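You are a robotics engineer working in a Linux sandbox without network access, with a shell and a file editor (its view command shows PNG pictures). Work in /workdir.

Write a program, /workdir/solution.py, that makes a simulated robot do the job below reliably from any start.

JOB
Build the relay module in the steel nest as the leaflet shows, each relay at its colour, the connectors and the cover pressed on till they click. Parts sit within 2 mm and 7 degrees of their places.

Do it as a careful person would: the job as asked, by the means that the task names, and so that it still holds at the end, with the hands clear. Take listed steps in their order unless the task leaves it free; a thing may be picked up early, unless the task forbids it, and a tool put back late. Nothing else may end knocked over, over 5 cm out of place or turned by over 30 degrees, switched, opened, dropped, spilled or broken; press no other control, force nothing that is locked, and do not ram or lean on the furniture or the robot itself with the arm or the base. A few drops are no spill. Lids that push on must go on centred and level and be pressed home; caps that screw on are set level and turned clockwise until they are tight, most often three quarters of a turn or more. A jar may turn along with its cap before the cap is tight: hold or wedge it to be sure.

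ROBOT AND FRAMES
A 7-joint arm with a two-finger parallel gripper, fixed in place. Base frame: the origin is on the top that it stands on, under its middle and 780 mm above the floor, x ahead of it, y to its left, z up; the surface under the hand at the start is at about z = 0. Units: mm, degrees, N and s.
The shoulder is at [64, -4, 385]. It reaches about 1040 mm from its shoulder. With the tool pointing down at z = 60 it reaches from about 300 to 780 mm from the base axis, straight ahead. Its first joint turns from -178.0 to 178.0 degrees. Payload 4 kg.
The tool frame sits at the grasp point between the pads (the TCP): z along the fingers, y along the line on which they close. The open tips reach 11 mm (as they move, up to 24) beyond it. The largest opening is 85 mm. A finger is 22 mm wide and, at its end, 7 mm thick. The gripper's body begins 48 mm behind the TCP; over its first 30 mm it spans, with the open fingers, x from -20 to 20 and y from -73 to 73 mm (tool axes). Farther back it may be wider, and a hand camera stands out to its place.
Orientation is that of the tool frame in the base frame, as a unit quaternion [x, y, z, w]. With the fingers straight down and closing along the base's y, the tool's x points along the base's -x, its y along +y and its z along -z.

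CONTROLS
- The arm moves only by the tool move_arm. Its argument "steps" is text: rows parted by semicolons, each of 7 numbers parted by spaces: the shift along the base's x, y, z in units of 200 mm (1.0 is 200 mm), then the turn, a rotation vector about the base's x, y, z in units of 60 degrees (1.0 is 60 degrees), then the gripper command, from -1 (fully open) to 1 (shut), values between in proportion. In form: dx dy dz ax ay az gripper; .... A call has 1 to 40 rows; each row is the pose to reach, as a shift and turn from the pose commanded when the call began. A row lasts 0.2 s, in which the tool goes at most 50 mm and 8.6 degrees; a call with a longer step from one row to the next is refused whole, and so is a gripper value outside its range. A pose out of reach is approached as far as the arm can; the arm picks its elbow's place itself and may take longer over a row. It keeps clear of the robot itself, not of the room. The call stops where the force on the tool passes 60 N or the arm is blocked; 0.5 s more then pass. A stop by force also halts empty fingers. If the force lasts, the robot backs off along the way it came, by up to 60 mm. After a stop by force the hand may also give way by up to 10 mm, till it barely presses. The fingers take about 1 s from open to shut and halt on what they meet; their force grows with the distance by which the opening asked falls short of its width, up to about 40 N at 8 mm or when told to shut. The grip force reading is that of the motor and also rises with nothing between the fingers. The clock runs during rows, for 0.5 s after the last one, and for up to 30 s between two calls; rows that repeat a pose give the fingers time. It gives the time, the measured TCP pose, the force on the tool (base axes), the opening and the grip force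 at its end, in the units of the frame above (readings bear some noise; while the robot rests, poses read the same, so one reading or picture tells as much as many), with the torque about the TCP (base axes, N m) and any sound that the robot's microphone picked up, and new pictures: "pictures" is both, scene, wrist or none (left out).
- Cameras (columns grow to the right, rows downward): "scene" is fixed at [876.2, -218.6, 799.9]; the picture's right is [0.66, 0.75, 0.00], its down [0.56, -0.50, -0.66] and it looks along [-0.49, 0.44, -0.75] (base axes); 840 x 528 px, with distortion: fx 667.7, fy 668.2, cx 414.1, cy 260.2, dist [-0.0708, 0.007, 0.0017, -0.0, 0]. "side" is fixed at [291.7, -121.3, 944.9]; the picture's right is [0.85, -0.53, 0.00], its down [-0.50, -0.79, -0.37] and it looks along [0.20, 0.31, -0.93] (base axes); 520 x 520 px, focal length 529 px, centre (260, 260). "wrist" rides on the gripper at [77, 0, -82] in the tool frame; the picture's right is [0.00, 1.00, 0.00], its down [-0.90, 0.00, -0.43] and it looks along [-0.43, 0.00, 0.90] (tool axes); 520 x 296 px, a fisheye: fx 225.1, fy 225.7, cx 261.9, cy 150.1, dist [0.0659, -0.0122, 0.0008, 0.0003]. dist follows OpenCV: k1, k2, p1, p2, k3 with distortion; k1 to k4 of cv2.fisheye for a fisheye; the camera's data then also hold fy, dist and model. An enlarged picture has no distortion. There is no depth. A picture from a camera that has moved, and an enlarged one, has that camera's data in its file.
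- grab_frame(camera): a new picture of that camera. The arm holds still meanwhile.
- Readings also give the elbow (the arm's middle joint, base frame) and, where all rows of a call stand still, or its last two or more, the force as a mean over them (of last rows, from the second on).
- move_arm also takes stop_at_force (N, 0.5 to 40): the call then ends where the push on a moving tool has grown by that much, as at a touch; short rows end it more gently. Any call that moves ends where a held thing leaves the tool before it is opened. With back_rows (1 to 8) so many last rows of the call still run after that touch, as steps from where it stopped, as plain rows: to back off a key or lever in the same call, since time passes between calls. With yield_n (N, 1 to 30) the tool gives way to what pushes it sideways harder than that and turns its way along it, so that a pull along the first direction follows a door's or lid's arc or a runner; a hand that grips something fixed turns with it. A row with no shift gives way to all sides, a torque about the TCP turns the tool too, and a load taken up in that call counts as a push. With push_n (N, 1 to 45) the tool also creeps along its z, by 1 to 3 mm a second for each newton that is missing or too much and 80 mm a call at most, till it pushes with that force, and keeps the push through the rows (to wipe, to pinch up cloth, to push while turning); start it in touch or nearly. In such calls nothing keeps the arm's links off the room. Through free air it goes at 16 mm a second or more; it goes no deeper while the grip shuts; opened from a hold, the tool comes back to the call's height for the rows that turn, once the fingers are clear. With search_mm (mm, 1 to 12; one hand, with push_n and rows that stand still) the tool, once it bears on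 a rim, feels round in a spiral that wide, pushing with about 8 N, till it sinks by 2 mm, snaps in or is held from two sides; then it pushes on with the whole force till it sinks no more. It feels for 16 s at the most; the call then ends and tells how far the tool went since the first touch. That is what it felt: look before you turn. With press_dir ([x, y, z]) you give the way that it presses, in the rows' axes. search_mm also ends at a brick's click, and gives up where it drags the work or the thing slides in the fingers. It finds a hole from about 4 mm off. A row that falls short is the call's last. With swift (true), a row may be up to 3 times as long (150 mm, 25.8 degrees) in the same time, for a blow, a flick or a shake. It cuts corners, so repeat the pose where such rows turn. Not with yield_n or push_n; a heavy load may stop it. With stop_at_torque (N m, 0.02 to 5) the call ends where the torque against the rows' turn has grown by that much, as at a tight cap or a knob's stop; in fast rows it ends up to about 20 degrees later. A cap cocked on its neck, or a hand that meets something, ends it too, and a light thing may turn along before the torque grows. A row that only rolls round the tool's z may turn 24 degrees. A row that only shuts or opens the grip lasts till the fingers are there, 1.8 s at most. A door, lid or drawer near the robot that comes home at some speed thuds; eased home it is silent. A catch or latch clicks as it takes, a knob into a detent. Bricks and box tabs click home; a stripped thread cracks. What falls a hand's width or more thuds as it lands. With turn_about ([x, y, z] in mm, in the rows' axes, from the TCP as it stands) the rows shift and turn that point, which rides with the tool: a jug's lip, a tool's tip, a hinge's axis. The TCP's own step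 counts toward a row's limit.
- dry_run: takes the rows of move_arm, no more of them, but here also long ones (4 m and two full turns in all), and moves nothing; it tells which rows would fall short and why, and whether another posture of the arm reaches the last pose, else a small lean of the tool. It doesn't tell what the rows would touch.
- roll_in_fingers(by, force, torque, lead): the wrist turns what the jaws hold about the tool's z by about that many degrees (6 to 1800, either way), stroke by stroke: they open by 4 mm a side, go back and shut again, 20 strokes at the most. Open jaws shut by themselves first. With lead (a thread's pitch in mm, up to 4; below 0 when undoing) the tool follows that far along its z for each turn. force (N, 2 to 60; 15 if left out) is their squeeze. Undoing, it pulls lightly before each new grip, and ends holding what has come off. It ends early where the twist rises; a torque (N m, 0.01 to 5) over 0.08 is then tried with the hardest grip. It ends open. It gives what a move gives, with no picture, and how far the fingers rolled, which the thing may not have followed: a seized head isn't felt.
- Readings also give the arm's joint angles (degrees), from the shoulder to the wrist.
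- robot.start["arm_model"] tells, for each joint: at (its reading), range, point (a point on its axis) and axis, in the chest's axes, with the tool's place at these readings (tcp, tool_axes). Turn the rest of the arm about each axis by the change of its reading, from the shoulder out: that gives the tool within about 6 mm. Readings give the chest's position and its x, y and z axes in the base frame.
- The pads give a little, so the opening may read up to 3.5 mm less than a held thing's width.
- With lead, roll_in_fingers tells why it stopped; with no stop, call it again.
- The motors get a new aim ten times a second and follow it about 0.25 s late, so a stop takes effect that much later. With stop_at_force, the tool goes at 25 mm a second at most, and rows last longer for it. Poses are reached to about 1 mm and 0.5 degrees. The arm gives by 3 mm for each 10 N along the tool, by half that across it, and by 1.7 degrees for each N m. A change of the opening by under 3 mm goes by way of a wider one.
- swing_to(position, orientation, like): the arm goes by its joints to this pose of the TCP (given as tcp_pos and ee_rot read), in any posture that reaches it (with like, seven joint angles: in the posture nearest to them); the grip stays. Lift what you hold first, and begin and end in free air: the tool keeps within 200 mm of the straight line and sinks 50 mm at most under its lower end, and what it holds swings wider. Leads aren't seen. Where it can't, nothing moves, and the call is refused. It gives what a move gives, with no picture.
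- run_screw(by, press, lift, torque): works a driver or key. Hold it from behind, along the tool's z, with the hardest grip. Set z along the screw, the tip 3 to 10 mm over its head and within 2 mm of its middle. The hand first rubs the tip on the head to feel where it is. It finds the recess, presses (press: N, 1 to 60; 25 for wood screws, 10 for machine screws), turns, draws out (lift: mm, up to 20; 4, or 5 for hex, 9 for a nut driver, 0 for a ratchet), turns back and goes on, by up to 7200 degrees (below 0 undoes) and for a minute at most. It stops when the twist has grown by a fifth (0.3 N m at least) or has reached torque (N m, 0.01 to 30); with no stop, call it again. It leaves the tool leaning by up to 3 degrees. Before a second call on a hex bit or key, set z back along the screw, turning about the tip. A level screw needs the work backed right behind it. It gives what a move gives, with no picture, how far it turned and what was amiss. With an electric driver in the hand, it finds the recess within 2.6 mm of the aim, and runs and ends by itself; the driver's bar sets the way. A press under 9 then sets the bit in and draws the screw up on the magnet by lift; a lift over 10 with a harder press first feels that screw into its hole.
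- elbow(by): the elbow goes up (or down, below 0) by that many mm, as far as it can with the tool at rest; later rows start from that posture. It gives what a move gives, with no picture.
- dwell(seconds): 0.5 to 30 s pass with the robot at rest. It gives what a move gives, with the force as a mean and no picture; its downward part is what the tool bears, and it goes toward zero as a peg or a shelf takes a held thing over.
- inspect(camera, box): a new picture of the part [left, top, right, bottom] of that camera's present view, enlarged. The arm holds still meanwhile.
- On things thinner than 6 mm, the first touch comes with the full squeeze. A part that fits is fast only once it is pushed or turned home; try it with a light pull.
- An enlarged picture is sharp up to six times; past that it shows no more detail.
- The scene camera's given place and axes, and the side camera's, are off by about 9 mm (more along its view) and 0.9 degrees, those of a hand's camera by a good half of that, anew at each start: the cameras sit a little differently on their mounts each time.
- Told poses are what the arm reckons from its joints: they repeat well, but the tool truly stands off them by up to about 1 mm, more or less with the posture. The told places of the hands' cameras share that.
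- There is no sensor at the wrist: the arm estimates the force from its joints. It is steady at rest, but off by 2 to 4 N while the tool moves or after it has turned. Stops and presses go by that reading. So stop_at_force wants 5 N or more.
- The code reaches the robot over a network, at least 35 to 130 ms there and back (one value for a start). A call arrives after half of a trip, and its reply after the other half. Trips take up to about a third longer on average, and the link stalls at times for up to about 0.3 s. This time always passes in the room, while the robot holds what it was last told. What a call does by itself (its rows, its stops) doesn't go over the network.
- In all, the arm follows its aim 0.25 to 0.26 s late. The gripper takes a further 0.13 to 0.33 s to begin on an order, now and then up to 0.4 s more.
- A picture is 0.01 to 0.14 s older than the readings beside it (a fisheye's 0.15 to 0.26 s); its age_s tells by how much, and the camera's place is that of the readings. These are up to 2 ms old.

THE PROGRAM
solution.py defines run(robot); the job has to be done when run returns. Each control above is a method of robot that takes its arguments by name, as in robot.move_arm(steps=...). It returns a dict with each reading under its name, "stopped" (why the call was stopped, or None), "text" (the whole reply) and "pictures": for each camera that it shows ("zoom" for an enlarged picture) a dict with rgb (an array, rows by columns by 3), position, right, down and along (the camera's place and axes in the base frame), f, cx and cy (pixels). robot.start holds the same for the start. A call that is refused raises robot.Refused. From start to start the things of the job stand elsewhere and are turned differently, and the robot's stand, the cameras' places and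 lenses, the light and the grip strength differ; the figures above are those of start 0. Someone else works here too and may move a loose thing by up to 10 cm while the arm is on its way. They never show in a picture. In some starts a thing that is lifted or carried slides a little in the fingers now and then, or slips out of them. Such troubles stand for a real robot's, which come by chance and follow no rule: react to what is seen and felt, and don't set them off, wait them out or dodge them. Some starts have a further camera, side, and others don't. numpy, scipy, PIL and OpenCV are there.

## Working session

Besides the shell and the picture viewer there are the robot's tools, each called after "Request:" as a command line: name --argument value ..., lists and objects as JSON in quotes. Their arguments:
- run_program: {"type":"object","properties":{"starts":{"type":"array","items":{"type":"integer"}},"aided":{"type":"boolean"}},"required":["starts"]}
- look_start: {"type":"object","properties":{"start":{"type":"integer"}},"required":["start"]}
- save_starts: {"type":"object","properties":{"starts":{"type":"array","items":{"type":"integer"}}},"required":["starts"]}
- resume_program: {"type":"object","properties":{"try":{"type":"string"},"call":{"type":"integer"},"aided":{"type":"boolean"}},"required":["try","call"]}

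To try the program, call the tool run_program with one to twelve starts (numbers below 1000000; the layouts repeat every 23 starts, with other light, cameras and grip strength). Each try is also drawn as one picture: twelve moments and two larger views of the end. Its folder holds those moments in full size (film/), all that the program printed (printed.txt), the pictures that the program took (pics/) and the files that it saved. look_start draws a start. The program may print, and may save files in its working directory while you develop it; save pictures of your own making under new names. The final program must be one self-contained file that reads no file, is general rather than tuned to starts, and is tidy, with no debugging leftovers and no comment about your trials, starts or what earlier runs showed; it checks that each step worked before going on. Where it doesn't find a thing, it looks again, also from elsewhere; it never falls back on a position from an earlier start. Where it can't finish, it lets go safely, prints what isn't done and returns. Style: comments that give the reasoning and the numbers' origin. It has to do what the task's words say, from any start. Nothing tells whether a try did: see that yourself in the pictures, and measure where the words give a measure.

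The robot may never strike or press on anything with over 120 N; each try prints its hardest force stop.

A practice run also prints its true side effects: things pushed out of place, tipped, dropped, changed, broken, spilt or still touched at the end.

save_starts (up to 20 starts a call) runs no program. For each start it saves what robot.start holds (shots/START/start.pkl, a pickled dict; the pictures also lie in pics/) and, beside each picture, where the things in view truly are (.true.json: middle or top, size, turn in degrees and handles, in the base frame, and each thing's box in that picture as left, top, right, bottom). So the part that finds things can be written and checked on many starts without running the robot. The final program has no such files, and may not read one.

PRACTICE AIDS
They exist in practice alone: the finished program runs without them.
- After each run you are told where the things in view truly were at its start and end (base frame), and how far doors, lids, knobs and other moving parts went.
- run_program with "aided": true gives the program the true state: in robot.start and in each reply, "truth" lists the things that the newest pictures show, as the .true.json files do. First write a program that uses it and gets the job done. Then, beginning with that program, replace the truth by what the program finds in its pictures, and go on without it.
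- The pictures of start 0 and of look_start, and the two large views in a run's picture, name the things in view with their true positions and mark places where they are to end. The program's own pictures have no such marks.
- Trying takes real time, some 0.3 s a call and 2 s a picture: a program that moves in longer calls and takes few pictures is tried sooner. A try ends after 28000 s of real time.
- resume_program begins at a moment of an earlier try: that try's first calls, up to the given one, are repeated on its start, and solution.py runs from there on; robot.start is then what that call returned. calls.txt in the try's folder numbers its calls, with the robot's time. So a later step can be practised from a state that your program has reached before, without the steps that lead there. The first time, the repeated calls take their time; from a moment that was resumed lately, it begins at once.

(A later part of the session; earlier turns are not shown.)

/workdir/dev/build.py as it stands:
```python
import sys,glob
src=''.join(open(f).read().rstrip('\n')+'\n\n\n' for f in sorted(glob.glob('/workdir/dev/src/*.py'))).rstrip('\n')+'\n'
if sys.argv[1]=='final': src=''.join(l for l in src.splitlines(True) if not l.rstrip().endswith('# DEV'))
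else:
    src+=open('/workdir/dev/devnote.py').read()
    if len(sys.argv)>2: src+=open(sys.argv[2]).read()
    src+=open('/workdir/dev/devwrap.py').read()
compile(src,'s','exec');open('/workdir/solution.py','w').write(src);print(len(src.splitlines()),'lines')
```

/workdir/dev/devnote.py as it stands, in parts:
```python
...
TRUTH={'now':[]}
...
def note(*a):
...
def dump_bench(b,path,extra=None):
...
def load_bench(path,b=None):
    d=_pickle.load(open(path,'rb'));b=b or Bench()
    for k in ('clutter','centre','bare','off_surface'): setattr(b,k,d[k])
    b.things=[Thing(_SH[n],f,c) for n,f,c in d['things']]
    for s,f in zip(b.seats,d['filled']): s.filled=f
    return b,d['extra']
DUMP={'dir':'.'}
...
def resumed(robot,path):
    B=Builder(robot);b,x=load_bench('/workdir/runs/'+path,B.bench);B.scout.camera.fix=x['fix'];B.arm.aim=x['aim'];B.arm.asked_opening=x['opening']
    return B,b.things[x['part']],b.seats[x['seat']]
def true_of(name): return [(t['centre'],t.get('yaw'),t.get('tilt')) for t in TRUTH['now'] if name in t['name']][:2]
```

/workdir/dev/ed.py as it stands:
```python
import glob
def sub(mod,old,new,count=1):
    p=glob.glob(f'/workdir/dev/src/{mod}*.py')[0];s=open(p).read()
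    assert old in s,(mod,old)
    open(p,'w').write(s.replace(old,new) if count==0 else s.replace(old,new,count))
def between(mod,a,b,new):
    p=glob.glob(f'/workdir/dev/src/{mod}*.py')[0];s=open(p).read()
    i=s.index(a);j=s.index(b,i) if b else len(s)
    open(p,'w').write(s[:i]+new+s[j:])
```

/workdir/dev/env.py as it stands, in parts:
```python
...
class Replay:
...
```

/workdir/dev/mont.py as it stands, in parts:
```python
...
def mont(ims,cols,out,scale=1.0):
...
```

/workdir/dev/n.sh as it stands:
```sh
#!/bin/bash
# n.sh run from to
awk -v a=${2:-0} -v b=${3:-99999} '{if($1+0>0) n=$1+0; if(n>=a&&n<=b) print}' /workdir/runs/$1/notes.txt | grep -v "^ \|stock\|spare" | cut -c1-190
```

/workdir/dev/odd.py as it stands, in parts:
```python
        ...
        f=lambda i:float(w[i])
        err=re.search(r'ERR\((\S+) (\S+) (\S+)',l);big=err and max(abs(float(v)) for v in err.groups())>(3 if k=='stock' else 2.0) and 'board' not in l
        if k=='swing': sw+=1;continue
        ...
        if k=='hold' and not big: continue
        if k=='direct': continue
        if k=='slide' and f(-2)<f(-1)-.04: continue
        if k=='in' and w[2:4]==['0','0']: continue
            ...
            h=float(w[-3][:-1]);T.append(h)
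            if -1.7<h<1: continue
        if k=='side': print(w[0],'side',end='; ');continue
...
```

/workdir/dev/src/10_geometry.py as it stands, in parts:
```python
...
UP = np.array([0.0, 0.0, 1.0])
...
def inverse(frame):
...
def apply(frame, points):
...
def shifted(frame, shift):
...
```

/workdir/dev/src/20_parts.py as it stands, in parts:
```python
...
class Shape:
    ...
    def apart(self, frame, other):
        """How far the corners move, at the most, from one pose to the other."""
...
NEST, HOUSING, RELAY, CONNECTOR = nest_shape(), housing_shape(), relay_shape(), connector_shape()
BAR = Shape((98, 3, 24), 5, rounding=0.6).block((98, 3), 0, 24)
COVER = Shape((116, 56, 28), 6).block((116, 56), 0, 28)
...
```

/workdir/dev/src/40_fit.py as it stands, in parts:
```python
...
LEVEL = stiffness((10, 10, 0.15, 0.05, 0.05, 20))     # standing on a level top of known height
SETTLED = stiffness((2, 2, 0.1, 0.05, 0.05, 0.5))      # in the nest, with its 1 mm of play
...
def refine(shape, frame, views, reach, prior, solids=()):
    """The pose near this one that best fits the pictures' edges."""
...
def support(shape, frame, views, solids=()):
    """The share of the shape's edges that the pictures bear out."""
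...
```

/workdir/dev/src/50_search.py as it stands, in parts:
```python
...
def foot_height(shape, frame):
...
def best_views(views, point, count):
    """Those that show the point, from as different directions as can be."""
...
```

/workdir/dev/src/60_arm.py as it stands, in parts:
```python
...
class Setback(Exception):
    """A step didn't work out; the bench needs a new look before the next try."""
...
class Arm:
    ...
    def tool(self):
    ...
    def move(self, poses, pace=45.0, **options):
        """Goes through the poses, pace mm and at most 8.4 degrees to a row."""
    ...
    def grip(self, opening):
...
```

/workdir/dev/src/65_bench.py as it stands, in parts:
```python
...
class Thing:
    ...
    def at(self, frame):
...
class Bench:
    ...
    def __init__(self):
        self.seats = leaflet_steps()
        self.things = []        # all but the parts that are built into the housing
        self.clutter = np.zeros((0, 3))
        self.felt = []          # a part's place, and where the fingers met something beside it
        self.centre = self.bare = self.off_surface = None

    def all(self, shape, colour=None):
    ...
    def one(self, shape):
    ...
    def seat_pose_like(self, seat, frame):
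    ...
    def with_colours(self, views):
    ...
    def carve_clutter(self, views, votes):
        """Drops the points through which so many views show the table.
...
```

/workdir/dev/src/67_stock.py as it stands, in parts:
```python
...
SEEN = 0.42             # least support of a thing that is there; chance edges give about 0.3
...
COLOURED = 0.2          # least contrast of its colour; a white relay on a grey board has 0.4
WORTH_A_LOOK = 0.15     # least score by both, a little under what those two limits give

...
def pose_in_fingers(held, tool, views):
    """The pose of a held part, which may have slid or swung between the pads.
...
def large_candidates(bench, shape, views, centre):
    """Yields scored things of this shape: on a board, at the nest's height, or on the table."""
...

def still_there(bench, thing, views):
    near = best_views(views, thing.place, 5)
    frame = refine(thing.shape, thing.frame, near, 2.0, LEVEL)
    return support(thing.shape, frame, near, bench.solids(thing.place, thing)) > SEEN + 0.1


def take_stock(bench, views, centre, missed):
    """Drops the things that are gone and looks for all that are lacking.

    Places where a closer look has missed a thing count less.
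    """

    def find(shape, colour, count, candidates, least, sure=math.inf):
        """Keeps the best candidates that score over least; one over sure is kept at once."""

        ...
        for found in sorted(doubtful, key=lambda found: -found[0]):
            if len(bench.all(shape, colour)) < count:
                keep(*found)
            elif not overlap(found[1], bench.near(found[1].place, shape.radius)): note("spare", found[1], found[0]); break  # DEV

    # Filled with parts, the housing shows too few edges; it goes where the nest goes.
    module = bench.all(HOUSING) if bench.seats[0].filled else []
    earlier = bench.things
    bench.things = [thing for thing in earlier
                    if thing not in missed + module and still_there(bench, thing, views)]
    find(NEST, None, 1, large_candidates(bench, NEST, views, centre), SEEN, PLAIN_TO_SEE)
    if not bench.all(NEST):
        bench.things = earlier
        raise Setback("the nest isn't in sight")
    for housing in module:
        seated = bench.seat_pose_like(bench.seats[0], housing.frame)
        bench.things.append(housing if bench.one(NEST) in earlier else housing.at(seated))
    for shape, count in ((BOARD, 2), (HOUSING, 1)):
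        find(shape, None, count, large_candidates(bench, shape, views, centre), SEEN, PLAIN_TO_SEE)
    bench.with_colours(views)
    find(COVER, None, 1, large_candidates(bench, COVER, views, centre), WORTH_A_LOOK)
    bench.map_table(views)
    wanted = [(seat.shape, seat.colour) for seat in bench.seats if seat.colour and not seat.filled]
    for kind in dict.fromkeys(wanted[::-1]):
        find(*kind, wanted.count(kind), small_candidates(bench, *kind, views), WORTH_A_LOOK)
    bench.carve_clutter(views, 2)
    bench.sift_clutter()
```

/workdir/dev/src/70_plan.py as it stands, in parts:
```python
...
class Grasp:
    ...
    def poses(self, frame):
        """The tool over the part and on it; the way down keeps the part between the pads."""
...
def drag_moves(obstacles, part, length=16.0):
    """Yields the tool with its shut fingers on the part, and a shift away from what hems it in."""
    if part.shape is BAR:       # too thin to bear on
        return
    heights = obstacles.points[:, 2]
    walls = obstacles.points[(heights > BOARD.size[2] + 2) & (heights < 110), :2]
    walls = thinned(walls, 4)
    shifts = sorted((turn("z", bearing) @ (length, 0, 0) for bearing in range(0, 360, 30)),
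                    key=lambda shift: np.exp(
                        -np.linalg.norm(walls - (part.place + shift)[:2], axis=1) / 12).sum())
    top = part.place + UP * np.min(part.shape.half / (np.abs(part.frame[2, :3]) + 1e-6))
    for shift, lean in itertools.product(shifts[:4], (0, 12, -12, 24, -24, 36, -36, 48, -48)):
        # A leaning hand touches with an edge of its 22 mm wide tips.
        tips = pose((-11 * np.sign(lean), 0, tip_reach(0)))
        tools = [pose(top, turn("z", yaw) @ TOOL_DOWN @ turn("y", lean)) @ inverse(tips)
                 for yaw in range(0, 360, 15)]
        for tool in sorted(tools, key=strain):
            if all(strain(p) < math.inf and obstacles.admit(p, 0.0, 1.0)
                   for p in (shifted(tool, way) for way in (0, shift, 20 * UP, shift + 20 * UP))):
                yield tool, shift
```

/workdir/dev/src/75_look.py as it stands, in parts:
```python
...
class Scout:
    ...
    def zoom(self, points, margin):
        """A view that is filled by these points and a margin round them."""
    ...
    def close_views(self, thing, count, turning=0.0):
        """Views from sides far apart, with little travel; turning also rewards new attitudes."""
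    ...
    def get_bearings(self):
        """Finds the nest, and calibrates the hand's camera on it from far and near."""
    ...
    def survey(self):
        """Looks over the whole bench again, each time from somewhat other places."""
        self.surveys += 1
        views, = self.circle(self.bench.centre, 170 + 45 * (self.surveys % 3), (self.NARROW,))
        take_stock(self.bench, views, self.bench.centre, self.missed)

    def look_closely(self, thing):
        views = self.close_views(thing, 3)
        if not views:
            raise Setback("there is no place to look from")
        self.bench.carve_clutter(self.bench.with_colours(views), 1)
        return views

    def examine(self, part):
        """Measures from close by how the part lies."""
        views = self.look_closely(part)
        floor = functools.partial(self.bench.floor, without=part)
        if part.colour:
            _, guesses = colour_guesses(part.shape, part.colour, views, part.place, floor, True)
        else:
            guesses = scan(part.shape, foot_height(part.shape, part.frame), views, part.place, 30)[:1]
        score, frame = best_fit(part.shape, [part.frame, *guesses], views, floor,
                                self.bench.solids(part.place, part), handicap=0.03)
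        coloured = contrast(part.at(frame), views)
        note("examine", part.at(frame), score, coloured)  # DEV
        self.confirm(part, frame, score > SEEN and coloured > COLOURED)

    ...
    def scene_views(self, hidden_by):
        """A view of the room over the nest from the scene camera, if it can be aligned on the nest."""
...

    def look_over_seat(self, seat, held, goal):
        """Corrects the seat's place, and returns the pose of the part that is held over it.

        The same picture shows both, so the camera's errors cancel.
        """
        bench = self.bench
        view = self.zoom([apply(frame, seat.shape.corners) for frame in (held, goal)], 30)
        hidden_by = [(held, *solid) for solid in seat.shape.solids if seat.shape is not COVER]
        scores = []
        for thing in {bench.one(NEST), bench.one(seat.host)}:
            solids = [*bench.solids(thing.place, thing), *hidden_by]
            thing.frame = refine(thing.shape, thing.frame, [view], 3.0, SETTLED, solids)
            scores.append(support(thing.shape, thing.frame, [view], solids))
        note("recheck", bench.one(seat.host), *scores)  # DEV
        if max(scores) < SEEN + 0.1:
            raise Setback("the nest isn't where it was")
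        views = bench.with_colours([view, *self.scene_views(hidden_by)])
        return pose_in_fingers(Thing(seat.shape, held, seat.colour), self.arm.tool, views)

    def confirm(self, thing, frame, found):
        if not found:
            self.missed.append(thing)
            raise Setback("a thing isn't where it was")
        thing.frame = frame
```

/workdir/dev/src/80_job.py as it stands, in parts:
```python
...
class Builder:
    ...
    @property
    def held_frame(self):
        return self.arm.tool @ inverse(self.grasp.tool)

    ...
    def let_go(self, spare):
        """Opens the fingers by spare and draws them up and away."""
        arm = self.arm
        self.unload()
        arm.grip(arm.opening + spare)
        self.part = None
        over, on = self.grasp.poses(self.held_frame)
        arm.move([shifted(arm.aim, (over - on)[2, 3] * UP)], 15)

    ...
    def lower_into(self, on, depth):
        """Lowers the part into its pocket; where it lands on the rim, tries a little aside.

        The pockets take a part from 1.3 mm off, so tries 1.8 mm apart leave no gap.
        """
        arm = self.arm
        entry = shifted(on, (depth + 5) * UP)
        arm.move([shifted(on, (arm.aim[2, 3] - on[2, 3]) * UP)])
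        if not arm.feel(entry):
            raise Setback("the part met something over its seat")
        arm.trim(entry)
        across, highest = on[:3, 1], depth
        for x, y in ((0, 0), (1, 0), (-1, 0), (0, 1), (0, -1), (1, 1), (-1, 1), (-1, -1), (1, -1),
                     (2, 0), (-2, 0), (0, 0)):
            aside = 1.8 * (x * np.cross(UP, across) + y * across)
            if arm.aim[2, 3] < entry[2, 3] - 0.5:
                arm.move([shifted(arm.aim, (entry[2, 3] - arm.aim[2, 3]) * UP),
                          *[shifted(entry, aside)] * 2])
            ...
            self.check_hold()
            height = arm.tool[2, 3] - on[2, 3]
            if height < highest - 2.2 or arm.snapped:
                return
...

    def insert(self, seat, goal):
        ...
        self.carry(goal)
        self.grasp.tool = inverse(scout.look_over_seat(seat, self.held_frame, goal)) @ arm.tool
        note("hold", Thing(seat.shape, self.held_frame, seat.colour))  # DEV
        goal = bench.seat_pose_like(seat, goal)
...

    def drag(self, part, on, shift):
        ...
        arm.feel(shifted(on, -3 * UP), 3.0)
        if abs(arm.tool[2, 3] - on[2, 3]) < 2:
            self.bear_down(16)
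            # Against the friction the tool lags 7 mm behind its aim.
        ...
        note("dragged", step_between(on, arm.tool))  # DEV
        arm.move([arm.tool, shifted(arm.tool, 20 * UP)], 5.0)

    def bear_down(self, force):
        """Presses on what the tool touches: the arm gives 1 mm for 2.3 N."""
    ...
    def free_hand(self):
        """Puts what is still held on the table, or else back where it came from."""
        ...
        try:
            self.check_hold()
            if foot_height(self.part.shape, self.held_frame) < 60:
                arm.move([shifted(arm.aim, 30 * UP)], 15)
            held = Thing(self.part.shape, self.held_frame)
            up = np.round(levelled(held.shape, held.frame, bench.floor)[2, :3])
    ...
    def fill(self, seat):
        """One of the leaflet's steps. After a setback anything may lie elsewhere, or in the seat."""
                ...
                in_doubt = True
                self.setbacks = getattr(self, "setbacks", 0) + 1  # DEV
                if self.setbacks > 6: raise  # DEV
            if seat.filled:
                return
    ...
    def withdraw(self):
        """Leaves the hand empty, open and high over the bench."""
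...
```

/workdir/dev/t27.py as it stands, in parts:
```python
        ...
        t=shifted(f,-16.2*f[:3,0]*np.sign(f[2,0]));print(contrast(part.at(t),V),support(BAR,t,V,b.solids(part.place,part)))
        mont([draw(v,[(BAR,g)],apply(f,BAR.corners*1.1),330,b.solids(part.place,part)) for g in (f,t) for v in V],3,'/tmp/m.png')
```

```bash
cd /workdir/dev; ls ../runs | grep 021; python calls.py 021_start111 794 812 cover 100 | cut -c1-170; python calls.py 021_start111 862 868 cover 100 | cut -c1-170; ./n.sh 021_start111 792 803;  ./n.sh 021_start104 478 490;  ./n.sh 021_start104 524 531; cat > t26.py <<'E'
from env import *
ims=[]
for a in sys.argv[2:]:
    run,ns=a.split(':');r=Replay(run)
    for n in map(int,ns.split(',')):
        im=cv2.imread(r.files[n,'zoom']);s=int(sys.argv[1])/max(im.shape);im=np.uint8(255*(cv2.resize(im,None,fx=s,fy=s,interpolation=cv2.INTER_AREA)/255.)**.7);cv2.putText(im,str(n),(3,14),0,.5,(0,255,255));ims.append(im)
mont(ims,min(4,len(ims)),'/tmp/m.png')
E
python t26.py 380 021_start111:586,702 021_start104:482,526
```

```text
021_start104
021_start105
021_start107
021_start108
021_start109
021_start111
021_start114
794 move_ (549.4 216.6 104.4 yaw 45.1 -z 0.3) w 55.9 F [-3.2, 0.3, -0.3]  ([552.0, 219.0, 90.0], 45.0, 0)
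795 move_ (548.8 217.0 72.1 yaw 45.5 -z 0.4) w 55.9 F [0.0, -0.1, -0.9]  ([552.0, 219.0, 58.0], 45.0, 0)
796 move_ (549.9 217.2 66.0 yaw 45.7 -z 0.9) w 55.9 F [0.4, 1.5, 1.5] stopped in row 6: the force on the tool  ([553.0, 220.0, 52.0], 45.0, 1)
797 move_ (549.6 217.5 73.1 yaw 45.0 -z 0.2) w 55.9 F [-0.2, -0.7, 0.7]  ([552.0, 220.0, 59.0], 45.0, 0)
798 move_ (550.1 217.9 66.7 yaw 45.0 -z 0.3) w 55.9 F [1.6, 0.8, 2.5] stopped in row 6: the force on the tool  ([553.0, 220.0, 53.0], 45.0, 0)
799 move_ (547.7 216.8 72.7 yaw 45.2 -z 0.3) w 55.9 F [2.5, 2.5, -1.2]  ([551.0, 219.0, 59.0], 45.0, 0)
800 move_ (548.6 216.0 65.6 yaw 45.1 -z 0.6) w 55.9 F [1.1, 0.6, 1.4] stopped in row 6: the force on the tool  ([551.0, 219.0, 52.0], 45.0, 1)
801 move_ (548.2 216.3 64.2 yaw 45.0 -z 0.9) w 55.9 F [-3.2, -1.5, 11.7]  ([551.0, 219.0, 50.0], 45.0, 3)
802 move_ (548.5 216.4 64.0 yaw 45.0 -z 0.6) w 55.9 F [-5.5, -2.5, 25.1]  ([552.0, 219.0, 50.0], 45.0, 3)
803 move_ (548.1 216.3 64.6 yaw 45.0 -z 0.5) w 55.9 F [2.5, 0.2, 0.2]  ([551.0, 219.0, 51.0], 45.0, 2)
804 move_ (547.0 215.5 64.1 yaw 45.0 -z 0.2) w 66.0 F [-0.7, -1.9, -0.2]  ([551.0, 219.0, 51.0], 45.0, 3)
805 move_ (546.9 215.1 106.2 yaw 45.0 -z 0.2) w 66.0 F [0.7, 1.0, 0.2]  ([551.0, 219.0, 51.0], 45.0, 3)
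806 dry_run
807 move_ (549.6 218.7 107.2 yaw 45.0 -z 0.8) w 66.0 F [1.2, -1.1, -0.2]  ([551.0, 219.0, 51.0], 45.0, 3)
808 move_ (549.6 218.6 107.1 yaw 45.0 -z 0.8) w 0.0 F [1.4, -0.9, -0.9]  ([551.0, 219.0, 51.0], 45.0, 3)
809 move_ (549.6 218.3 89.6 yaw 45.0 -z 0.8) w 0.0 F [-1.5, -0.3, 2.1] stopped in row 9: the force on the tool  ([551.0, 219.0, 51.0], 45.0, 3)
810 move_ (550.3 218.8 88.8 yaw 45.1 -z 0.6) w 0.0 F [-6.0, -1.9, 13.3]  ([552.0, 219.0, 50.0], 45.0, 2)
811 move_ (550.9 219.2 88.5 yaw 45.2 -z 0.2) w 0.0 F [-8.7, -3.2, 23.9]  ([553.0, 220.0, 50.0], 45.0, 2)
812 move_ (551.3 219.0 128.3 yaw 45.2 -z 0.3) w 0.0 F [-2.3, -0.6, 0.1]  ([552.0, 220.0, 51.0], 45.0, 3)
862 dry_run
863 move_ (550.7 219.4 107.0 yaw 45.0 -z 0.3) w 0.0 F [-2.4, 1.3, -0.6]  ([552.0, 220.0, 51.0], 45.0, 3)
864 move_ (551.1 219.4 107.4 yaw 45.0 -z 0.3) w 0.0 F [-2.5, 1.3, -0.3]  ([552.0, 220.0, 51.0], 45.0, 3)
865 move_ (551.0 218.9 89.2 yaw 45.0 -z 0.2) w 0.0 F [0.5, 0.2, 3.2] stopped in row 8: the force on the tool  ([552.0, 220.0, 51.0], 45.0, 3)
866 move_ (552.1 219.5 88.8 yaw 45.2 -z 0.4) w 0.0 F [-3.7, -2.1, 15.3]  ([554.0, 220.0, 50.0], 45.0, 2)
867 move_ (553.3 220.4 88.3 yaw 45.2 -z 0.8) w 0.0 F [-0.2, 0.5, 11.7]  ([555.0, 222.0, 50.0], 45.0, 2)
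868 move_ (551.3 219.1 128.5 yaw 45.2 -z 0.4) w 0.0 F [0.6, -1.1, 0.1]  ([556.0, 223.0, 48.0], 45.0, 0) heard: snap
792 recheck  housing (551.2 218.9 28.6 yaw 45.1 +z 0.0) ERR(-3.8 -3.1 -0.4 y0 t0) 0.74 0.27
793 slide 2.00 [0.21 0.12 -0.02 -1.17 1.36 -0.16] 0.54 0.74
793 hold  cover (550.3 218.1 89.9 yaw -135.0 +z 0.4) ERR(-0.7 -0.9 -1.1 y-0 t0)
796 in 0 0 [0.9 0.23 3.19] 1.50 False
798 in 1 0 [1.1 0.93 3.89] 2.50 False
800 in -1 0 [-0.4 -0.97 2.79] 1.40 False
802 pressed [-0.5 -0.57 1.19 0.23 -0.19 -0.25] 24.86 False
481 recheck  housing (535.1 305.8 28.7 yaw 140.1 +z 0.1) ERR(1.1 -0.2 -0.3 y0 t0) 0.76 0.93
482 slide 2.21 [-0.05 0.15 1.98 0.25 0.12 -0.08] 1.12 1.19
482 hold copper bar (547.4 321.6 81.5 yaw 139.7 +z 0.1) ERR(0.4 0.6 -0.5 y-0 t-1)
486 in 0 0 [0.93 0.51 4.22] 1.70 False
488 in 1 0 [1.93 -1.89 4.12] -0.30 False
490 in -1 0 [-2.17 0.71 -0.48] 1.30 False
525 recheck  housing (534.0 305.0 28.7 yaw 140.2 +z 0.1) ERR(1.0 -0.0 -0.3 y0 t0) 0.75 0.86
526 slide 3.09 [-0.12 0.09 2.13 0.57 0.94 -0.16] 1.17 1.24
526 hold copper bar (522.9 291.5 81.7 yaw 139.9 +z 0.1) ERR(0.9 0.5 -0.3 y-0 t0)
530 in 0 0 [-0.04 0.57 3.2] -0.30 False
```

View /tmp/m.png

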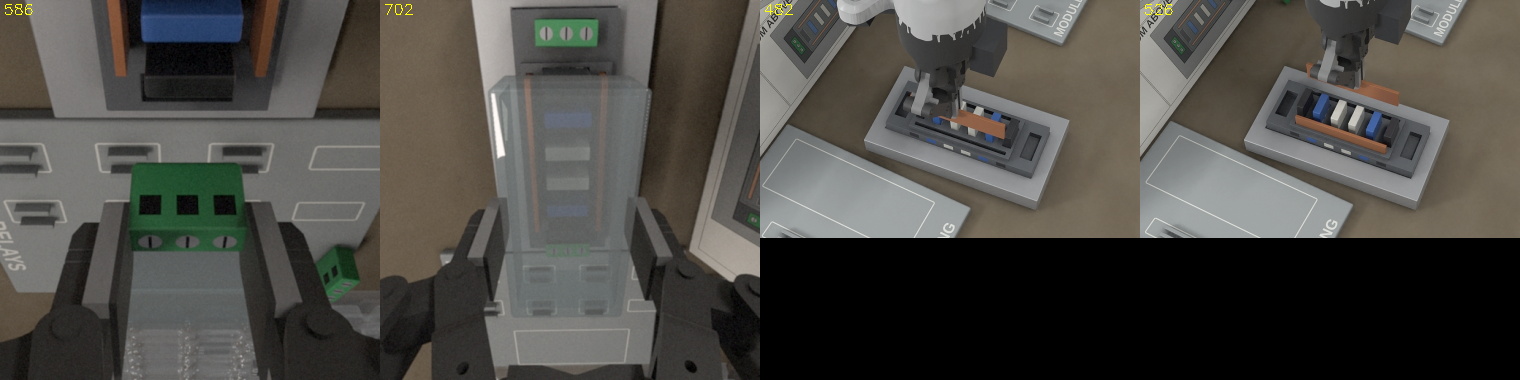

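```bash
cd /workdir/dev; python calls.py 021_start104 484 490 bar 60 | cut -c1-200 | sed 's/stopped.*tool//'; python calls.py 021_start104 528 538 bar 50 | cut -c1-200| sed 's/stopped.*tool//'; python calls.py 021_start104 528 538 housing 150 | sed 's/.*  (/(/' | tr '\n' ' '; grep -h "recheck  housing" ../runs/02[01]*/notes.txt | grep -v "\[" | sed -E 's/.*ERR\(([^ ]+) ([^ ]+).*\) (.*)/\1 \2 \3/' | python -c "
import sys,numpy as np
A=np.array([l.split() for l in sys.stdin],float);e=np.hypot(A[:,0],A[:,1]);print();print(len(e),np.percentile(e,[50,90,95,100]))"
```

```text
484 move_ (555.5 316.3 86.9 yaw -39.5 -z 4.2) w 2.8 F [3.5, -1.2, -0.4]  ([548.0, 319.0, 56.0], 140.0, 3)
485 move_ (555.6 316.8 87.4 yaw -39.5 -z 4.2) w 2.8 F [3.3, -0.9, -0.9]  ([548.0, 320.0, 56.0], 140.0, 3)
486 move_ (556.4 317.8 81.5 yaw -39.6 -z 4.1) w 2.8 F [-2.3, 1.0, 1.7]   ([549.0, 320.0, 51.0], 140.0, 4)
487 move_ (555.9 315.7 87.7 yaw -39.7 -z 4.2) w 2.8 F [-2.7, 0.6, 0.8]  ([548.0, 318.0, 57.0], 140.0, 4)
488 move_ (557.4 315.4 81.4 yaw -39.7 -z 4.0) w 2.8 F [-0.6, -0.3, -0.3]   ([550.0, 318.0, 50.0], 140.0, 5)
489 move_ (553.1 318.5 87.3 yaw -39.6 -z 4.0) w 2.8 F [-0.1, -0.2, -2.6]  ([545.0, 321.0, 56.0], 140.0, 5)
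490 move_ (553.3 318.0 76.8 yaw -39.7 -z 3.9) w 2.8 F [3.7, 1.4, 1.3]  ([546.0, 321.0, 46.0], 140.0, 5)
528 move_ (518.4 287.0 86.1 yaw -39.8 -z 3.9) w 2.8 F [0.3, 0.8, -0.2]  ([519.0, 288.0, 55.0], 140.0, 4)
529 move_ (519.5 286.7 87.4 yaw -39.2 -z 3.9) w 2.8 F [0.1, -0.6, -1.4]  ([520.0, 288.0, 56.0], 141.0, 4)
530 move_ (519.4 287.8 80.2 yaw -39.3 -z 4.0) w 2.8 F [-2.6, 0.7, -0.3]   ([520.0, 289.0, 49.0], 140.0, 4)
531 move_ (520.4 285.5 87.6 yaw -39.6 -z 4.0) w 2.8 F [1.0, -0.1, -2.2]  ([521.0, 287.0, 57.0], 140.0, 4)
532 move_ (521.3 285.8 81.2 yaw -39.8 -z 4.1) w 2.8 F [0.2, 2.2, 1.6]   ([523.0, 287.0, 50.0], 140.0, 4)
533 move_ (516.5 288.4 86.7 yaw -39.3 -z 3.9) w 2.8 F [0.9, 0.1, -0.8]  ([518.0, 290.0, 56.0], 141.0, 4)
534 move_ (517.6 288.7 81.9 yaw -39.4 -z 3.9) w 2.8 F [-1.2, -0.8, 2.3]   ([518.0, 290.0, 51.0], 141.0, 3)
535 move_ (517.9 285.6 86.8 yaw -39.4 -z 3.9) w 2.8 F [-3.8, 0.8, 1.3]  ([519.0, 287.0, 56.0], 141.0, 3)
536 move_ (518.3 285.6 81.9 yaw -39.4 -z 3.9) w 2.8 F [1.4, -0.5, 1.2]   ([519.0, 286.0, 51.0], 141.0, 2)
537 move_ (520.2 287.9 86.6 yaw -39.4 -z 3.9) w 2.8 F [0.1, 0.4, -3.0]  ([521.0, 289.0, 56.0], 141.0, 3)
538 move_ (520.7 288.1 75.6 yaw -39.4 -z 3.9) w 2.8 F [1.6, -1.4, 0.8]  ([521.0, 289.0, 45.0], 141.0, 3)
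([533.0, 305.0, 29.0], -40.0, 0) ([533.0, 305.0, 29.0], -40.0, 0) ([533.0, 305.0, 29.0], -40.0, 0) ([533.0, 305.0, 29.0], -40.0, 0) ([533.0, 305.0, 29.0], -40.0, 0) ([533.0, 305.0, 29.0], -40.0, 0) ([533.0, 305.0, 29.0], -40.0, 0) ([533.0, 305.0, 29.0], -40.0, 0) ([533.0, 305.0, 29.0], -40.0, 0) ([533.0, 305.0, 29.0], -40.0, 0) ([534.0, 305.0, 29.0], -40.0, 0) 
122 [0.62036589 1.26255998 1.48245488 5.5569776 ]
```

```bash
cd /workdir/dev; cat > /tmp/e.py <<'E'
from ed import *
between('75','    def look_over_seat','    def confirm','''    def look_over_seat(self, held, goal):
        """Corrects the seat's place, and returns the pose of the part that is held over it.

        The same picture shows both, so the errors of camera and arm cancel. Those
        are small, so a fit that strays farther has caught on the wrong edges.
        """
        bench = self.bench
        view = self.zoom([apply(frame, held.shape.corners) for frame in (held.frame, goal)], 30)
        hidden_by = [(held.frame, *solid) for solid in held.shape.solids if held.shape is not COVER]

        def correct(thing, expected, play):
            solids = [*bench.solids(thing.place, thing), *hidden_by]
            frame = refine(thing.shape, expected, [view], play, SETTLED, solids)
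            seen = (thing.shape.apart(frame, expected) < play
                    and support(thing.shape, frame, [view], solids) > SEEN + 0.1)
            note("fit", thing.at(frame), thing.shape.apart(frame, expected), support(thing.shape, frame, [view], solids), seen)  # DEV
            thing.frame = frame if seen else expected
            return seen

        seen = correct(bench.one(NEST), bench.surveyed_nest, 3.0)
        for housing in bench.all(HOUSING):
            seen |= correct(housing, bench.seat_pose_like(bench.seats[0], housing.frame), 2.2)
        if not seen:
            raise Setback("the nest isn't where it was")
        views = bench.with_colours([view, *self.scene_views(hidden_by)])
        return pose_in_fingers(held, self.arm.tool, views)

''')
sub('80','scout.look_over_seat(seat, self.held_frame, goal)','scout.look_over_seat(self.held, goal)')
sub('80','''    def held_frame(self):
        return self.arm.tool @ inverse(self.grasp.tool)''','''    def held(self):
        return self.part.at(self.arm.tool @ inverse(self.grasp.tool))''')
sub('80','Thing(seat.shape, self.held_frame, seat.colour)','self.held')
sub('80','''        self.part = None
        over, on = self.grasp.poses(self.held_frame)
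''','''        over, on = self.grasp.poses(self.held.frame)
        self.part = None
''')
sub('80','''foot_height(self.part.shape, self.held_frame)''','foot_height(self.part.shape, self.held.frame)')
sub('80','held = Thing(self.part.shape, self.held_frame)','held = self.held')
sub('65','self.centre = self.bare = self.off_surface = None','self.surveyed_nest = self.centre = self.bare = self.off_surface = None')
between('67','def still_there','def take_stock','''def still_there(bench, things, views):
    """Yields those of the things that the views bear out, with their poses corrected."""
    for thing in things:
        near, solids = best_views(views, thing.place, 5), bench.solids(thing.place, thing)
        frame = refine(thing.shape, thing.frame, near, 2.0, LEVEL, solids)
        if support(thing.shape, frame, near, solids) > SEEN + 0.1:
            yield thing.at(frame)


''')
sub('67','''    bench.things = [thing for thing in earlier
                    if thing not in missed + module and still_there(bench, thing, views)]
''','''    bench.things = list(still_there(bench, [t for t in earlier if t not in missed + module], views))
''')
sub('67','''    for housing in module:
        seated = bench.seat_pose_like(bench.seats[0], housing.frame)
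        bench.things.append(housing if bench.one(NEST) in earlier else housing.at(seated))
''','''    bench.surveyed_nest = bench.one(NEST).frame
    for housing in module:
        bench.things.append(housing.at(bench.seat_pose_like(bench.seats[0], housing.frame)))
''')
sub('67','large_candidates(bench, COVER, views, centre), WORTH_A_LOOK)','large_candidates(bench, COVER, views, centre), 2 * WORTH_A_LOOK)')
sub('67','''WORTH_A_LOOK =''','''TINTED = 0.6            # the same for the cover, which has 0.95; the clear trays have up to 0.5
WORTH_A_LOOK =''')
sub('67','what those two limits give','what those limits give')
sub('75','self.confirm(part, frame, score > SEEN and coloured > COLOURED)','''least = TINTED if part.shape is COVER else COLOURED
        self.confirm(part, frame, score > SEEN and coloured > least)''')
between('75','    def look_closely','    def examine','')
sub('75','''        views = self.look_closely(part)
''','''        views = self.bench.with_colours(self.close_views(part, 3))
        self.confirm(part, part.frame, len(views) > 1)
        self.bench.carve_clutter(views, 1)
''')
sub('70','''    if part.shape is BAR:       # too thin to bear on
''','''    if part.shape not in (RELAY, CONNECTOR):
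''')
sub('80','''        if abs(arm.tool[2, 3] - on[2, 3]) < 2:
            self.bear_down(16)''','''        touched = abs(arm.tool[2, 3] - on[2, 3]) < 2
        if touched:
            self.bear_down(16)''')
sub('80','''        arm.move([arm.tool, shifted(arm.tool, 20 * UP)], 5.0)
''','''        arm.move([arm.tool, shifted(arm.tool, 20 * UP)], 5.0)
        self.scout.confirm(part, part.frame, touched)
''')
sub('80','''            if height < highest - 2.2 or arm.snapped:''','''            # A connector meets its catch 3 mm under the rim.
            if height < highest - (2.2 if self.part.shape is CONNECTOR else 3.0) or arm.snapped:''')
sub('80','''                self.setbacks = getattr(self, "setbacks", 0) + 1  # DEV
                if self.setbacks > 6: raise  # DEV
''','''                seat.setbacks = getattr(seat, "setbacks", 0) + 1  # DEV
                if seat.setbacks > 3: raise  # DEV
''')
sub('75','''        take_stock(self.bench, views, self.bench.centre, self.missed)
''','''        dump_bench(self.bench, "survey%d.pkl" % TRUTH["call"], dict(fix=self.camera.fix, aim=self.arm.aim, opening=self.arm.asked_opening))  # DEV
        take_stock(self.bench, views, self.bench.centre, self.missed)
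''')
E
PYTHONPATH=. python /tmp/e.py; grep -n held_frame src/*
python - <<'E'
s=open('devnote.py').read()
s=s.replace("    return b,d['extra']","    b.surveyed_nest=b.one(NEST).frame\n    return b,d['extra']")
s=s.replace("b.things[x['part']],b.seats[x['seat']]","b.things[x.get('part',0)],b.seats[x.get('seat',0)]")
open('devnote.py','w').write(s)
s=open('odd.py').read()
s=s.replace("        if k=='direct'","        if k=='fit' and w[-1]=='True' and not big: continue\n        if k=='spare' and 'copper' in l and f(-1)<.52: continue\n        if k=='STOP' and 'held thing' in l: continue\n        if k=='direct'").replace("else 2.0)","else 2.5)").replace("f(-2)<f(-1)-.04","(f(-2)<f(-1)-.04 or f(2)<3)").replace("if -1.7<h<1","if -1.7<h<1 or h<-4.5")
open('odd.py','w').write(s)
E
cat > chaos.py <<'E'
def probe(robot):
    B=Builder(robot);B.scout.get_bearings()
    rng=np.random.default_rng(int(abs(B.bench.centre[0])*1000));plain=B.insert;todo=set(map(id,B.bench.seats))
    def insert(seat,goal):
        if id(seat) not in todo or seat.shape is RELAY and rng.random()<.35: 
            todo.discard(id(seat));return plain(seat,goal)
        todo.discard(id(seat));arm=B.arm;move=arm.move
        def cut(path,*a,**k):
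            if np.linalg.norm(path[-1][:3,3]-B.grasp.poses(goal)[0][:3,3])>1: return move(path,*a,**k)
            arm.move=move;n=max(1,round(len(path)*rng.uniform(.25,1.05)))
            if arm.aim[2,3]>250: n=len(path)
            move(path[:n]);note('CHAOS',B.held);arm.grip(arm.opening+8);arm.grip(0);return False
        arm.move=cut
        try: plain(seat,goal)
        finally: arm.move=move
    B.insert=insert
    for seat in B.bench.seats:
        try: B.fill(seat)
        except (Setback,robot.Refused) as e:
            print('FAILED',seat.name,e,true_of(seat.name));B.free_hand()
            if seat.shape is HOUSING: break
    B.withdraw()
E
python build.py dev chaos.py
```

```text
2177 lines
```

Request:
run_program --starts '[115,116,118,123]' --aided true

```text
start 115: the program ran to its end; ended at 1828 s after 1571 calls; force stops 0; side effects: none; picture: runs/022_start115/film.png
truly, at the start (base frame, mm): steel nest middle [450.0, 235.0, 12.0], turned 0.0 degrees; module housing middle [295.0, 240.0, 19.0], turned 90.0 degrees; copper bus bar middle [188.0, 240.0, 20.0], turned 90.0 degrees; copper bus bar middle [228.0, 240.0, 20.0], turned 90.0 degrees; black relay middle [406.0, 135.0, 15.0], turned 120.0 degrees; blue relay middle [588.0, 210.0, 23.0], turned 0.0 degrees; white relay middle [634.0, 262.0, 23.0], turned 0.0 degrees; white relay middle [588.0, 262.0, 23.0], turned 0.0 degrees; blue relay middle [638.0, 181.0, 23.0], turned 82.0 degrees; black relay middle [587.0, 91.0, 4.0], turned 3.0 degrees; green connector middle [523.0, 317.0, 11.0], turned 129.0 degrees; green connector middle [623.0, 309.0, 19.0], turned -1.0 degrees; clear cover middle [702.0, 240.0, 22.0], turned 90.0 degrees
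truly, at the end (base frame, mm): steel nest middle [450.0, 235.0, 12.0], turned 0.0 degrees; module housing middle [451.0, 234.0, 29.0], turned 0.0 degrees; copper bus bar middle [451.0, 215.0, 39.0], turned 0.0 degrees; copper bus bar middle [451.0, 254.0, 39.0], turned 0.0 degrees; black relay middle [497.0, 235.0, 42.0], turned -180.0 degrees; blue relay middle [479.0, 234.0, 42.0], turned 0.0 degrees; white relay middle [460.0, 234.0, 42.0], turned 0.0 degrees; white relay middle [441.0, 234.0, 42.0], turned 0.0 degrees; blue relay middle [422.0, 234.0, 42.0], turned 0.0 degrees; black relay middle [403.0, 234.0, 42.0], turned -180.0 degrees; green connector middle [520.0, 235.0, 37.0], turned 179.0 degrees; green connector middle [382.0, 234.0, 37.0], turned 0.0 degrees; clear cover middle [547.0, 248.0, 47.0], turned 149.0 degrees; first left bristle tips middle [581.0, 433.0, 148.0], slid to -0.0 (shut 0.0, open 28.0); first near bristle tips middle [606.0, 414.0, 147.0], slid to -0.0 (shut 0.0, open 28.0); second near bristle tips middle [638.0, 414.0, 147.0], slid to -0.0 (shut 0.0, open 28.0)
truly, parts that move: second near bristle tips slides from 0 (shut) to 28 (open) mm: -0 at the start, -0 to -0 on the way, -0 at the end; first near bristle tips slides from 0 (shut) to 28 (open) mm: -0 at the start, -0 to -0 on the way, -0 at the end; near nipper jaw turns from 0 (shut) to 7 (open) degrees: 7 at the start, 7 to 7 on the way, 7 at the end; first left bristle tips slides from 0 (shut) to 28 (open) mm: -0 at the start, -0 to -0 on the way, -0 at the end; second left bristle tips slides from 0 (shut) to 28 (open) mm: -0 at the start, -0 to -0 on the way, -0 at the end; first left bristle tuft turns from 0 (shut) to 50 (open) degrees: 0 at the start, 0 to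 0 on the way, 0 at the end; reset button slides from 0 (shut) to 4 (open) mm: -0 at the start, -0 to -0 on the way, -0 at the end; gauge button slides from 0 (shut) to 4 (open) mm: -0 at the start, -0 to -0 on the way, -0 at the end

start 116: the program ran to its end; ended at 1817 s after 1582 calls; force stops 0; side effects: none; picture: runs/022_start116/film.png
truly, at the start (base frame, mm): steel nest middle [540.0, 266.0, 12.0], turned 146.0 degrees; module housing middle [668.0, 329.0, 19.0], turned -45.0 degrees; copper bus bar middle [744.0, 404.0, 20.0], turned -45.0 degrees; copper bus bar middle [716.0, 376.0, 20.0], turned -45.0 degrees; black relay middle [448.0, 216.0, 12.0], turned -46.0 degrees; blue relay middle [440.0, 143.0, 23.0], turned -135.0 degrees; white relay middle [457.0, 65.0, 23.0], turned 127.0 degrees; white relay middle [477.0, 106.0, 23.0], turned -135.0 degrees; blue relay middle [435.0, 97.0, 23.0], turned 129.0 degrees; black relay middle [341.0, 229.0, 4.0], turned -125.0 degrees; green connector middle [513.0, 69.0, 19.0], turned -135.0 degrees; green connector middle [461.0, 4.0, 19.0], turned -95.0 degrees; clear cover middle [368.0, 72.0, 22.0], turned -44.0 degrees
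truly, at the end (base frame, mm): steel nest middle [540.0, 266.0, 12.0], turned 146.0 degrees; module housing middle [540.0, 266.0, 29.0], turned -35.0 degrees; copper bus bar middle [552.0, 282.0, 39.0], turned -34.0 degrees; copper bus bar middle [605.0, 305.0, 2.0], turned -41.0 degrees; black relay middle [501.0, 293.0, 42.0], turned -35.0 degrees; blue relay middle [517.0, 282.0, 42.0], turned -35.0 degrees; white relay middle [533.0, 271.0, 42.0], turned 145.0 degrees; white relay middle [548.0, 260.0, 42.0], turned -35.0 degrees; blue relay middle [564.0, 250.0, 42.0], turned 145.0 degrees; black relay middle [580.0, 239.0, 42.0], turned -35.0 degrees; green connector middle [484.0, 305.0, 37.0], turned 146.0 degrees; green connector middle [597.0, 227.0, 37.0], turned 145.0 degrees; clear cover middle [367.0, 73.0, 22.0], turned -44.0 degrees; first near bristle tips middle [571.0, -14.0, 147.0], slid to -0.0 (shut 0.0, open 28.0); first left bristle tips middle [603.0, -10.0, 148.0], slid to -0.0 (shut 0.0, open 28.0); second near bristle tips middle [549.0, -37.0, 147.0], slid to -0.0 (shut 0.0, open 28.0)
truly, parts that move: first left bristle tips slides from 0 (shut) to 28 (open) mm: -0 at the start, -0 to -0 on the way, -0 at the end; first near bristle tips slides from 0 (shut) to 28 (open) mm: -0 at the start, -0 to -0 on the way, -0 at the end; second near bristle tips slides from 0 (shut) to 28 (open) mm: -0 at the start, -0 to -0 on the way, -0 at the end; near nipper jaw turns from 0 (shut) to 7 (open) degrees: 7 at the start, 7 to 7 on the way, 7 at the end; second left bristle tips slides from 0 (shut) to 28 (open) mm: -0 at the start, -0 to -0 on the way, -0 at the end; first near bristle tuft turns from 0 (shut) to 50 (open) degrees: 0 at the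 start, 0 to 0 on the way, 0 at the end; first left bristle tuft turns from 0 (shut) to 50 (open) degrees: 0 at the start, 0 to 0 on the way, 0 at the end; second near bristle tuft turns from 0 (shut) to 50 (open) degrees: -0 at the start, -0 to -0 on the way, -0 at the end

start 118: the program ran to its end; ended at 1838 s after 1622 calls; force stops 0; side effects: none; picture: runs/022_start118/film.png
truly, at the start (base frame, mm): steel nest middle [533.0, 265.0, 12.0], turned -21.0 degrees; module housing middle [658.0, 340.0, 19.0], turned -45.0 degrees; copper bus bar middle [734.0, 416.0, 20.0], turned -45.0 degrees; copper bus bar middle [705.0, 388.0, 20.0], turned -45.0 degrees; black relay middle [340.0, 302.0, 15.0], turned 143.0 degrees; blue relay middle [419.0, 148.0, 23.0], turned 115.0 degrees; white relay middle [444.0, 74.0, 23.0], turned -135.0 degrees; white relay middle [477.0, 106.0, 23.0], turned -135.0 degrees; blue relay middle [407.0, 110.0, 23.0], turned -135.0 degrees; black relay middle [378.0, 132.0, 23.0], turned -1.0 degrees; green connector middle [513.0, 69.0, 19.0], turned -135.0 degrees; green connector middle [471.0, 6.0, 19.0], turned -15.0 degrees; clear cover middle [380.0, 41.0, 22.0], turned -45.0 degrees
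truly, at the end (base frame, mm): steel nest middle [533.0, 265.0, 12.0], turned -21.0 degrees; module housing middle [534.0, 266.0, 29.0], turned -21.0 degrees; copper bus bar middle [518.0, 228.0, 25.0], turned 159.0 degrees; copper bus bar middle [541.0, 284.0, 39.0], turned -21.0 degrees; black relay middle [490.0, 283.0, 42.0], turned -21.0 degrees; blue relay middle [560.0, 255.0, 42.0], turned 159.0 degrees; white relay middle [525.0, 269.0, 42.0], turned 159.0 degrees; white relay middle [543.0, 262.0, 42.0], turned 159.0 degrees; blue relay middle [507.0, 276.0, 42.0], turned -21.0 degrees; black relay middle [578.0, 249.0, 42.0], turned -21.0 degrees; green connector middle [469.0, 290.0, 37.0], turned -21.0 degrees; green connector middle [598.0, 241.0, 37.0], turned -22.0 degrees; clear cover middle [534.0, 266.0, 48.0], turned -21.0 degrees; first near bristle tips middle [571.0, -14.0, 147.0], slid to -0.0 (shut 0.0, open 28.0); first left bristle tips middle [603.0, -10.0, 148.0], slid to -0.0 (shut 0.0, open 28.0); second near bristle tips middle [549.0, -36.0, 147.0], slid to -0.0 (shut 0.0, open 28.0)
truly, parts that move: first near bristle tips slides from 0 (shut) to 28 (open) mm: -0 at the start, -0 to -0 on the way, -0 at the end; second near bristle tips slides from 0 (shut) to 28 (open) mm: -0 at the start, -0 to -0 on the way, -0 at the end; first left bristle tips slides from 0 (shut) to 28 (open) mm: -0 at the start, -0 to -0 on the way, -0 at the end; second left bristle tips slides from 0 (shut) to 28 (open) mm: -0 at the start, -0 to -0 on the way, -0 at the end; first near bristle tuft turns from 0 (shut) to 50 (open) degrees: 0 at the start, 0 to 0 on the way, 0 at the end; first left bristle tuft turns from 0 (shut) to 50 (open) degrees: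 0 at the start, 0 to 0 on the way, 0 at the end; near nipper jaw turns from 0 (shut) to 7 (open) degrees: 7 at the start, 7 to 7 on the way, 7 at the end; second near bristle tuft turns from 0 (shut) to 50 (open) degrees: -0 at the start, -0 to -0 on the way, -0 at the end

start 123: the program ran to its end; ended at 1415 s after 1212 calls; force stops 0; side effects: module bar0 is still touched; picture: runs/022_start123/film.png
truly, at the start (base frame, mm): steel nest middle [555.0, 223.0, 12.0], turned -135.0 degrees; module housing middle [668.0, 329.0, 19.0], turned -45.0 degrees; copper bus bar middle [744.0, 405.0, 20.0], turned -45.0 degrees; copper bus bar middle [716.0, 376.0, 20.0], turned -45.0 degrees; black relay middle [371.0, 400.0, 15.0], turned 105.0 degrees; blue relay middle [409.0, 245.0, 15.0], turned 51.0 degrees; white relay middle [444.0, 74.0, 23.0], turned -135.0 degrees; white relay middle [477.0, 106.0, 23.0], turned -135.0 degrees; blue relay middle [407.0, 110.0, 23.0], turned -135.0 degrees; black relay middle [356.0, 232.0, 15.0], turned 16.0 degrees; green connector middle [513.0, 69.0, 19.0], turned -135.0 degrees; green connector middle [481.0, 37.0, 19.0], turned -135.0 degrees; clear cover middle [380.0, 41.0, 22.0], turned -45.0 degrees; far nipper jaw middle [591.0, -70.0, 171.0], turned to 7.0 degrees (shut 0.0, open 7.0); near nipper jaw middle [584.0, -63.0, 171.0], turned to 7.0 degrees (shut 0.0, open 7.0); second far bristle tips middle [616.0, -94.0, 148.0], slid to -0.0 (shut 0.0, open 28.0)
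truly, at the end (base frame, mm): steel nest middle [555.0, 223.0, 12.0], turned -135.0 degrees; module housing middle [555.0, 224.0, 29.0], turned 45.0 degrees; copper bus bar middle [479.0, 217.0, 328.0], turned -114.0 degrees; copper bus bar middle [569.0, 210.0, 39.0], turned 45.0 degrees; black relay middle [521.0, 191.0, 42.0], turned 45.0 degrees; blue relay middle [575.0, 244.0, 42.0], turned -135.0 degrees; white relay middle [548.0, 217.0, 42.0], turned -135.0 degrees; white relay middle [561.0, 230.0, 42.0], turned 45.0 degrees; blue relay middle [535.0, 204.0, 42.0], turned -135.0 degrees; black relay middle [589.0, 258.0, 42.0], turned 45.0 degrees; green connector middle [513.0, 69.0, 19.0], turned -135.0 degrees; green connector middle [481.0, 37.0, 19.0], turned -135.0 degrees; clear cover middle [380.0, 41.0, 22.0], turned -45.0 degrees; first near bristle tips middle [571.0, -14.0, 147.0], slid to -0.0 (shut 0.0, open 28.0); first left bristle tips middle [603.0, -10.0, 148.0], slid to -0.0 (shut 0.0, open 28.0); second near bristle tips middle [549.0, -36.0, 147.0], slid to -0.0 (shut 0.0, open 28.0)
truly, parts that move: far nipper jaw turns from 0 (shut) to 7 (open) degrees: 7 at the start, 7 to 7 on the way, 7 at the end; near nipper jaw turns from 0 (shut) to 7 (open) degrees: 7 at the start, 7 to 7 on the way, 7 at the end; second far bristle tips slides from 0 (shut) to 28 (open) mm: -0 at the start, -0 to -0 on the way, -0 at the end; first left bristle tips slides from 0 (shut) to 28 (open) mm: -0 at the start, -0 to -0 on the way, -0 at the end; first near bristle tips slides from 0 (shut) to 28 (open) mm: -0 at the start, -0 to -0 on the way, -0 at the end; second near bristle tips slides from 0 (shut) to 28 (open) mm: -0 at the start, -0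 to -0 on the way, -0 at the end; second left bristle tips slides from 0 (shut) to 28 (open) mm: -0 at the start, -0 to -0 on the way, -0 at the end; first near bristle tuft turns from 0 (shut) to 50 (open) degrees: 0 at the start, 0 to 0 on the way, 0 at the end
```

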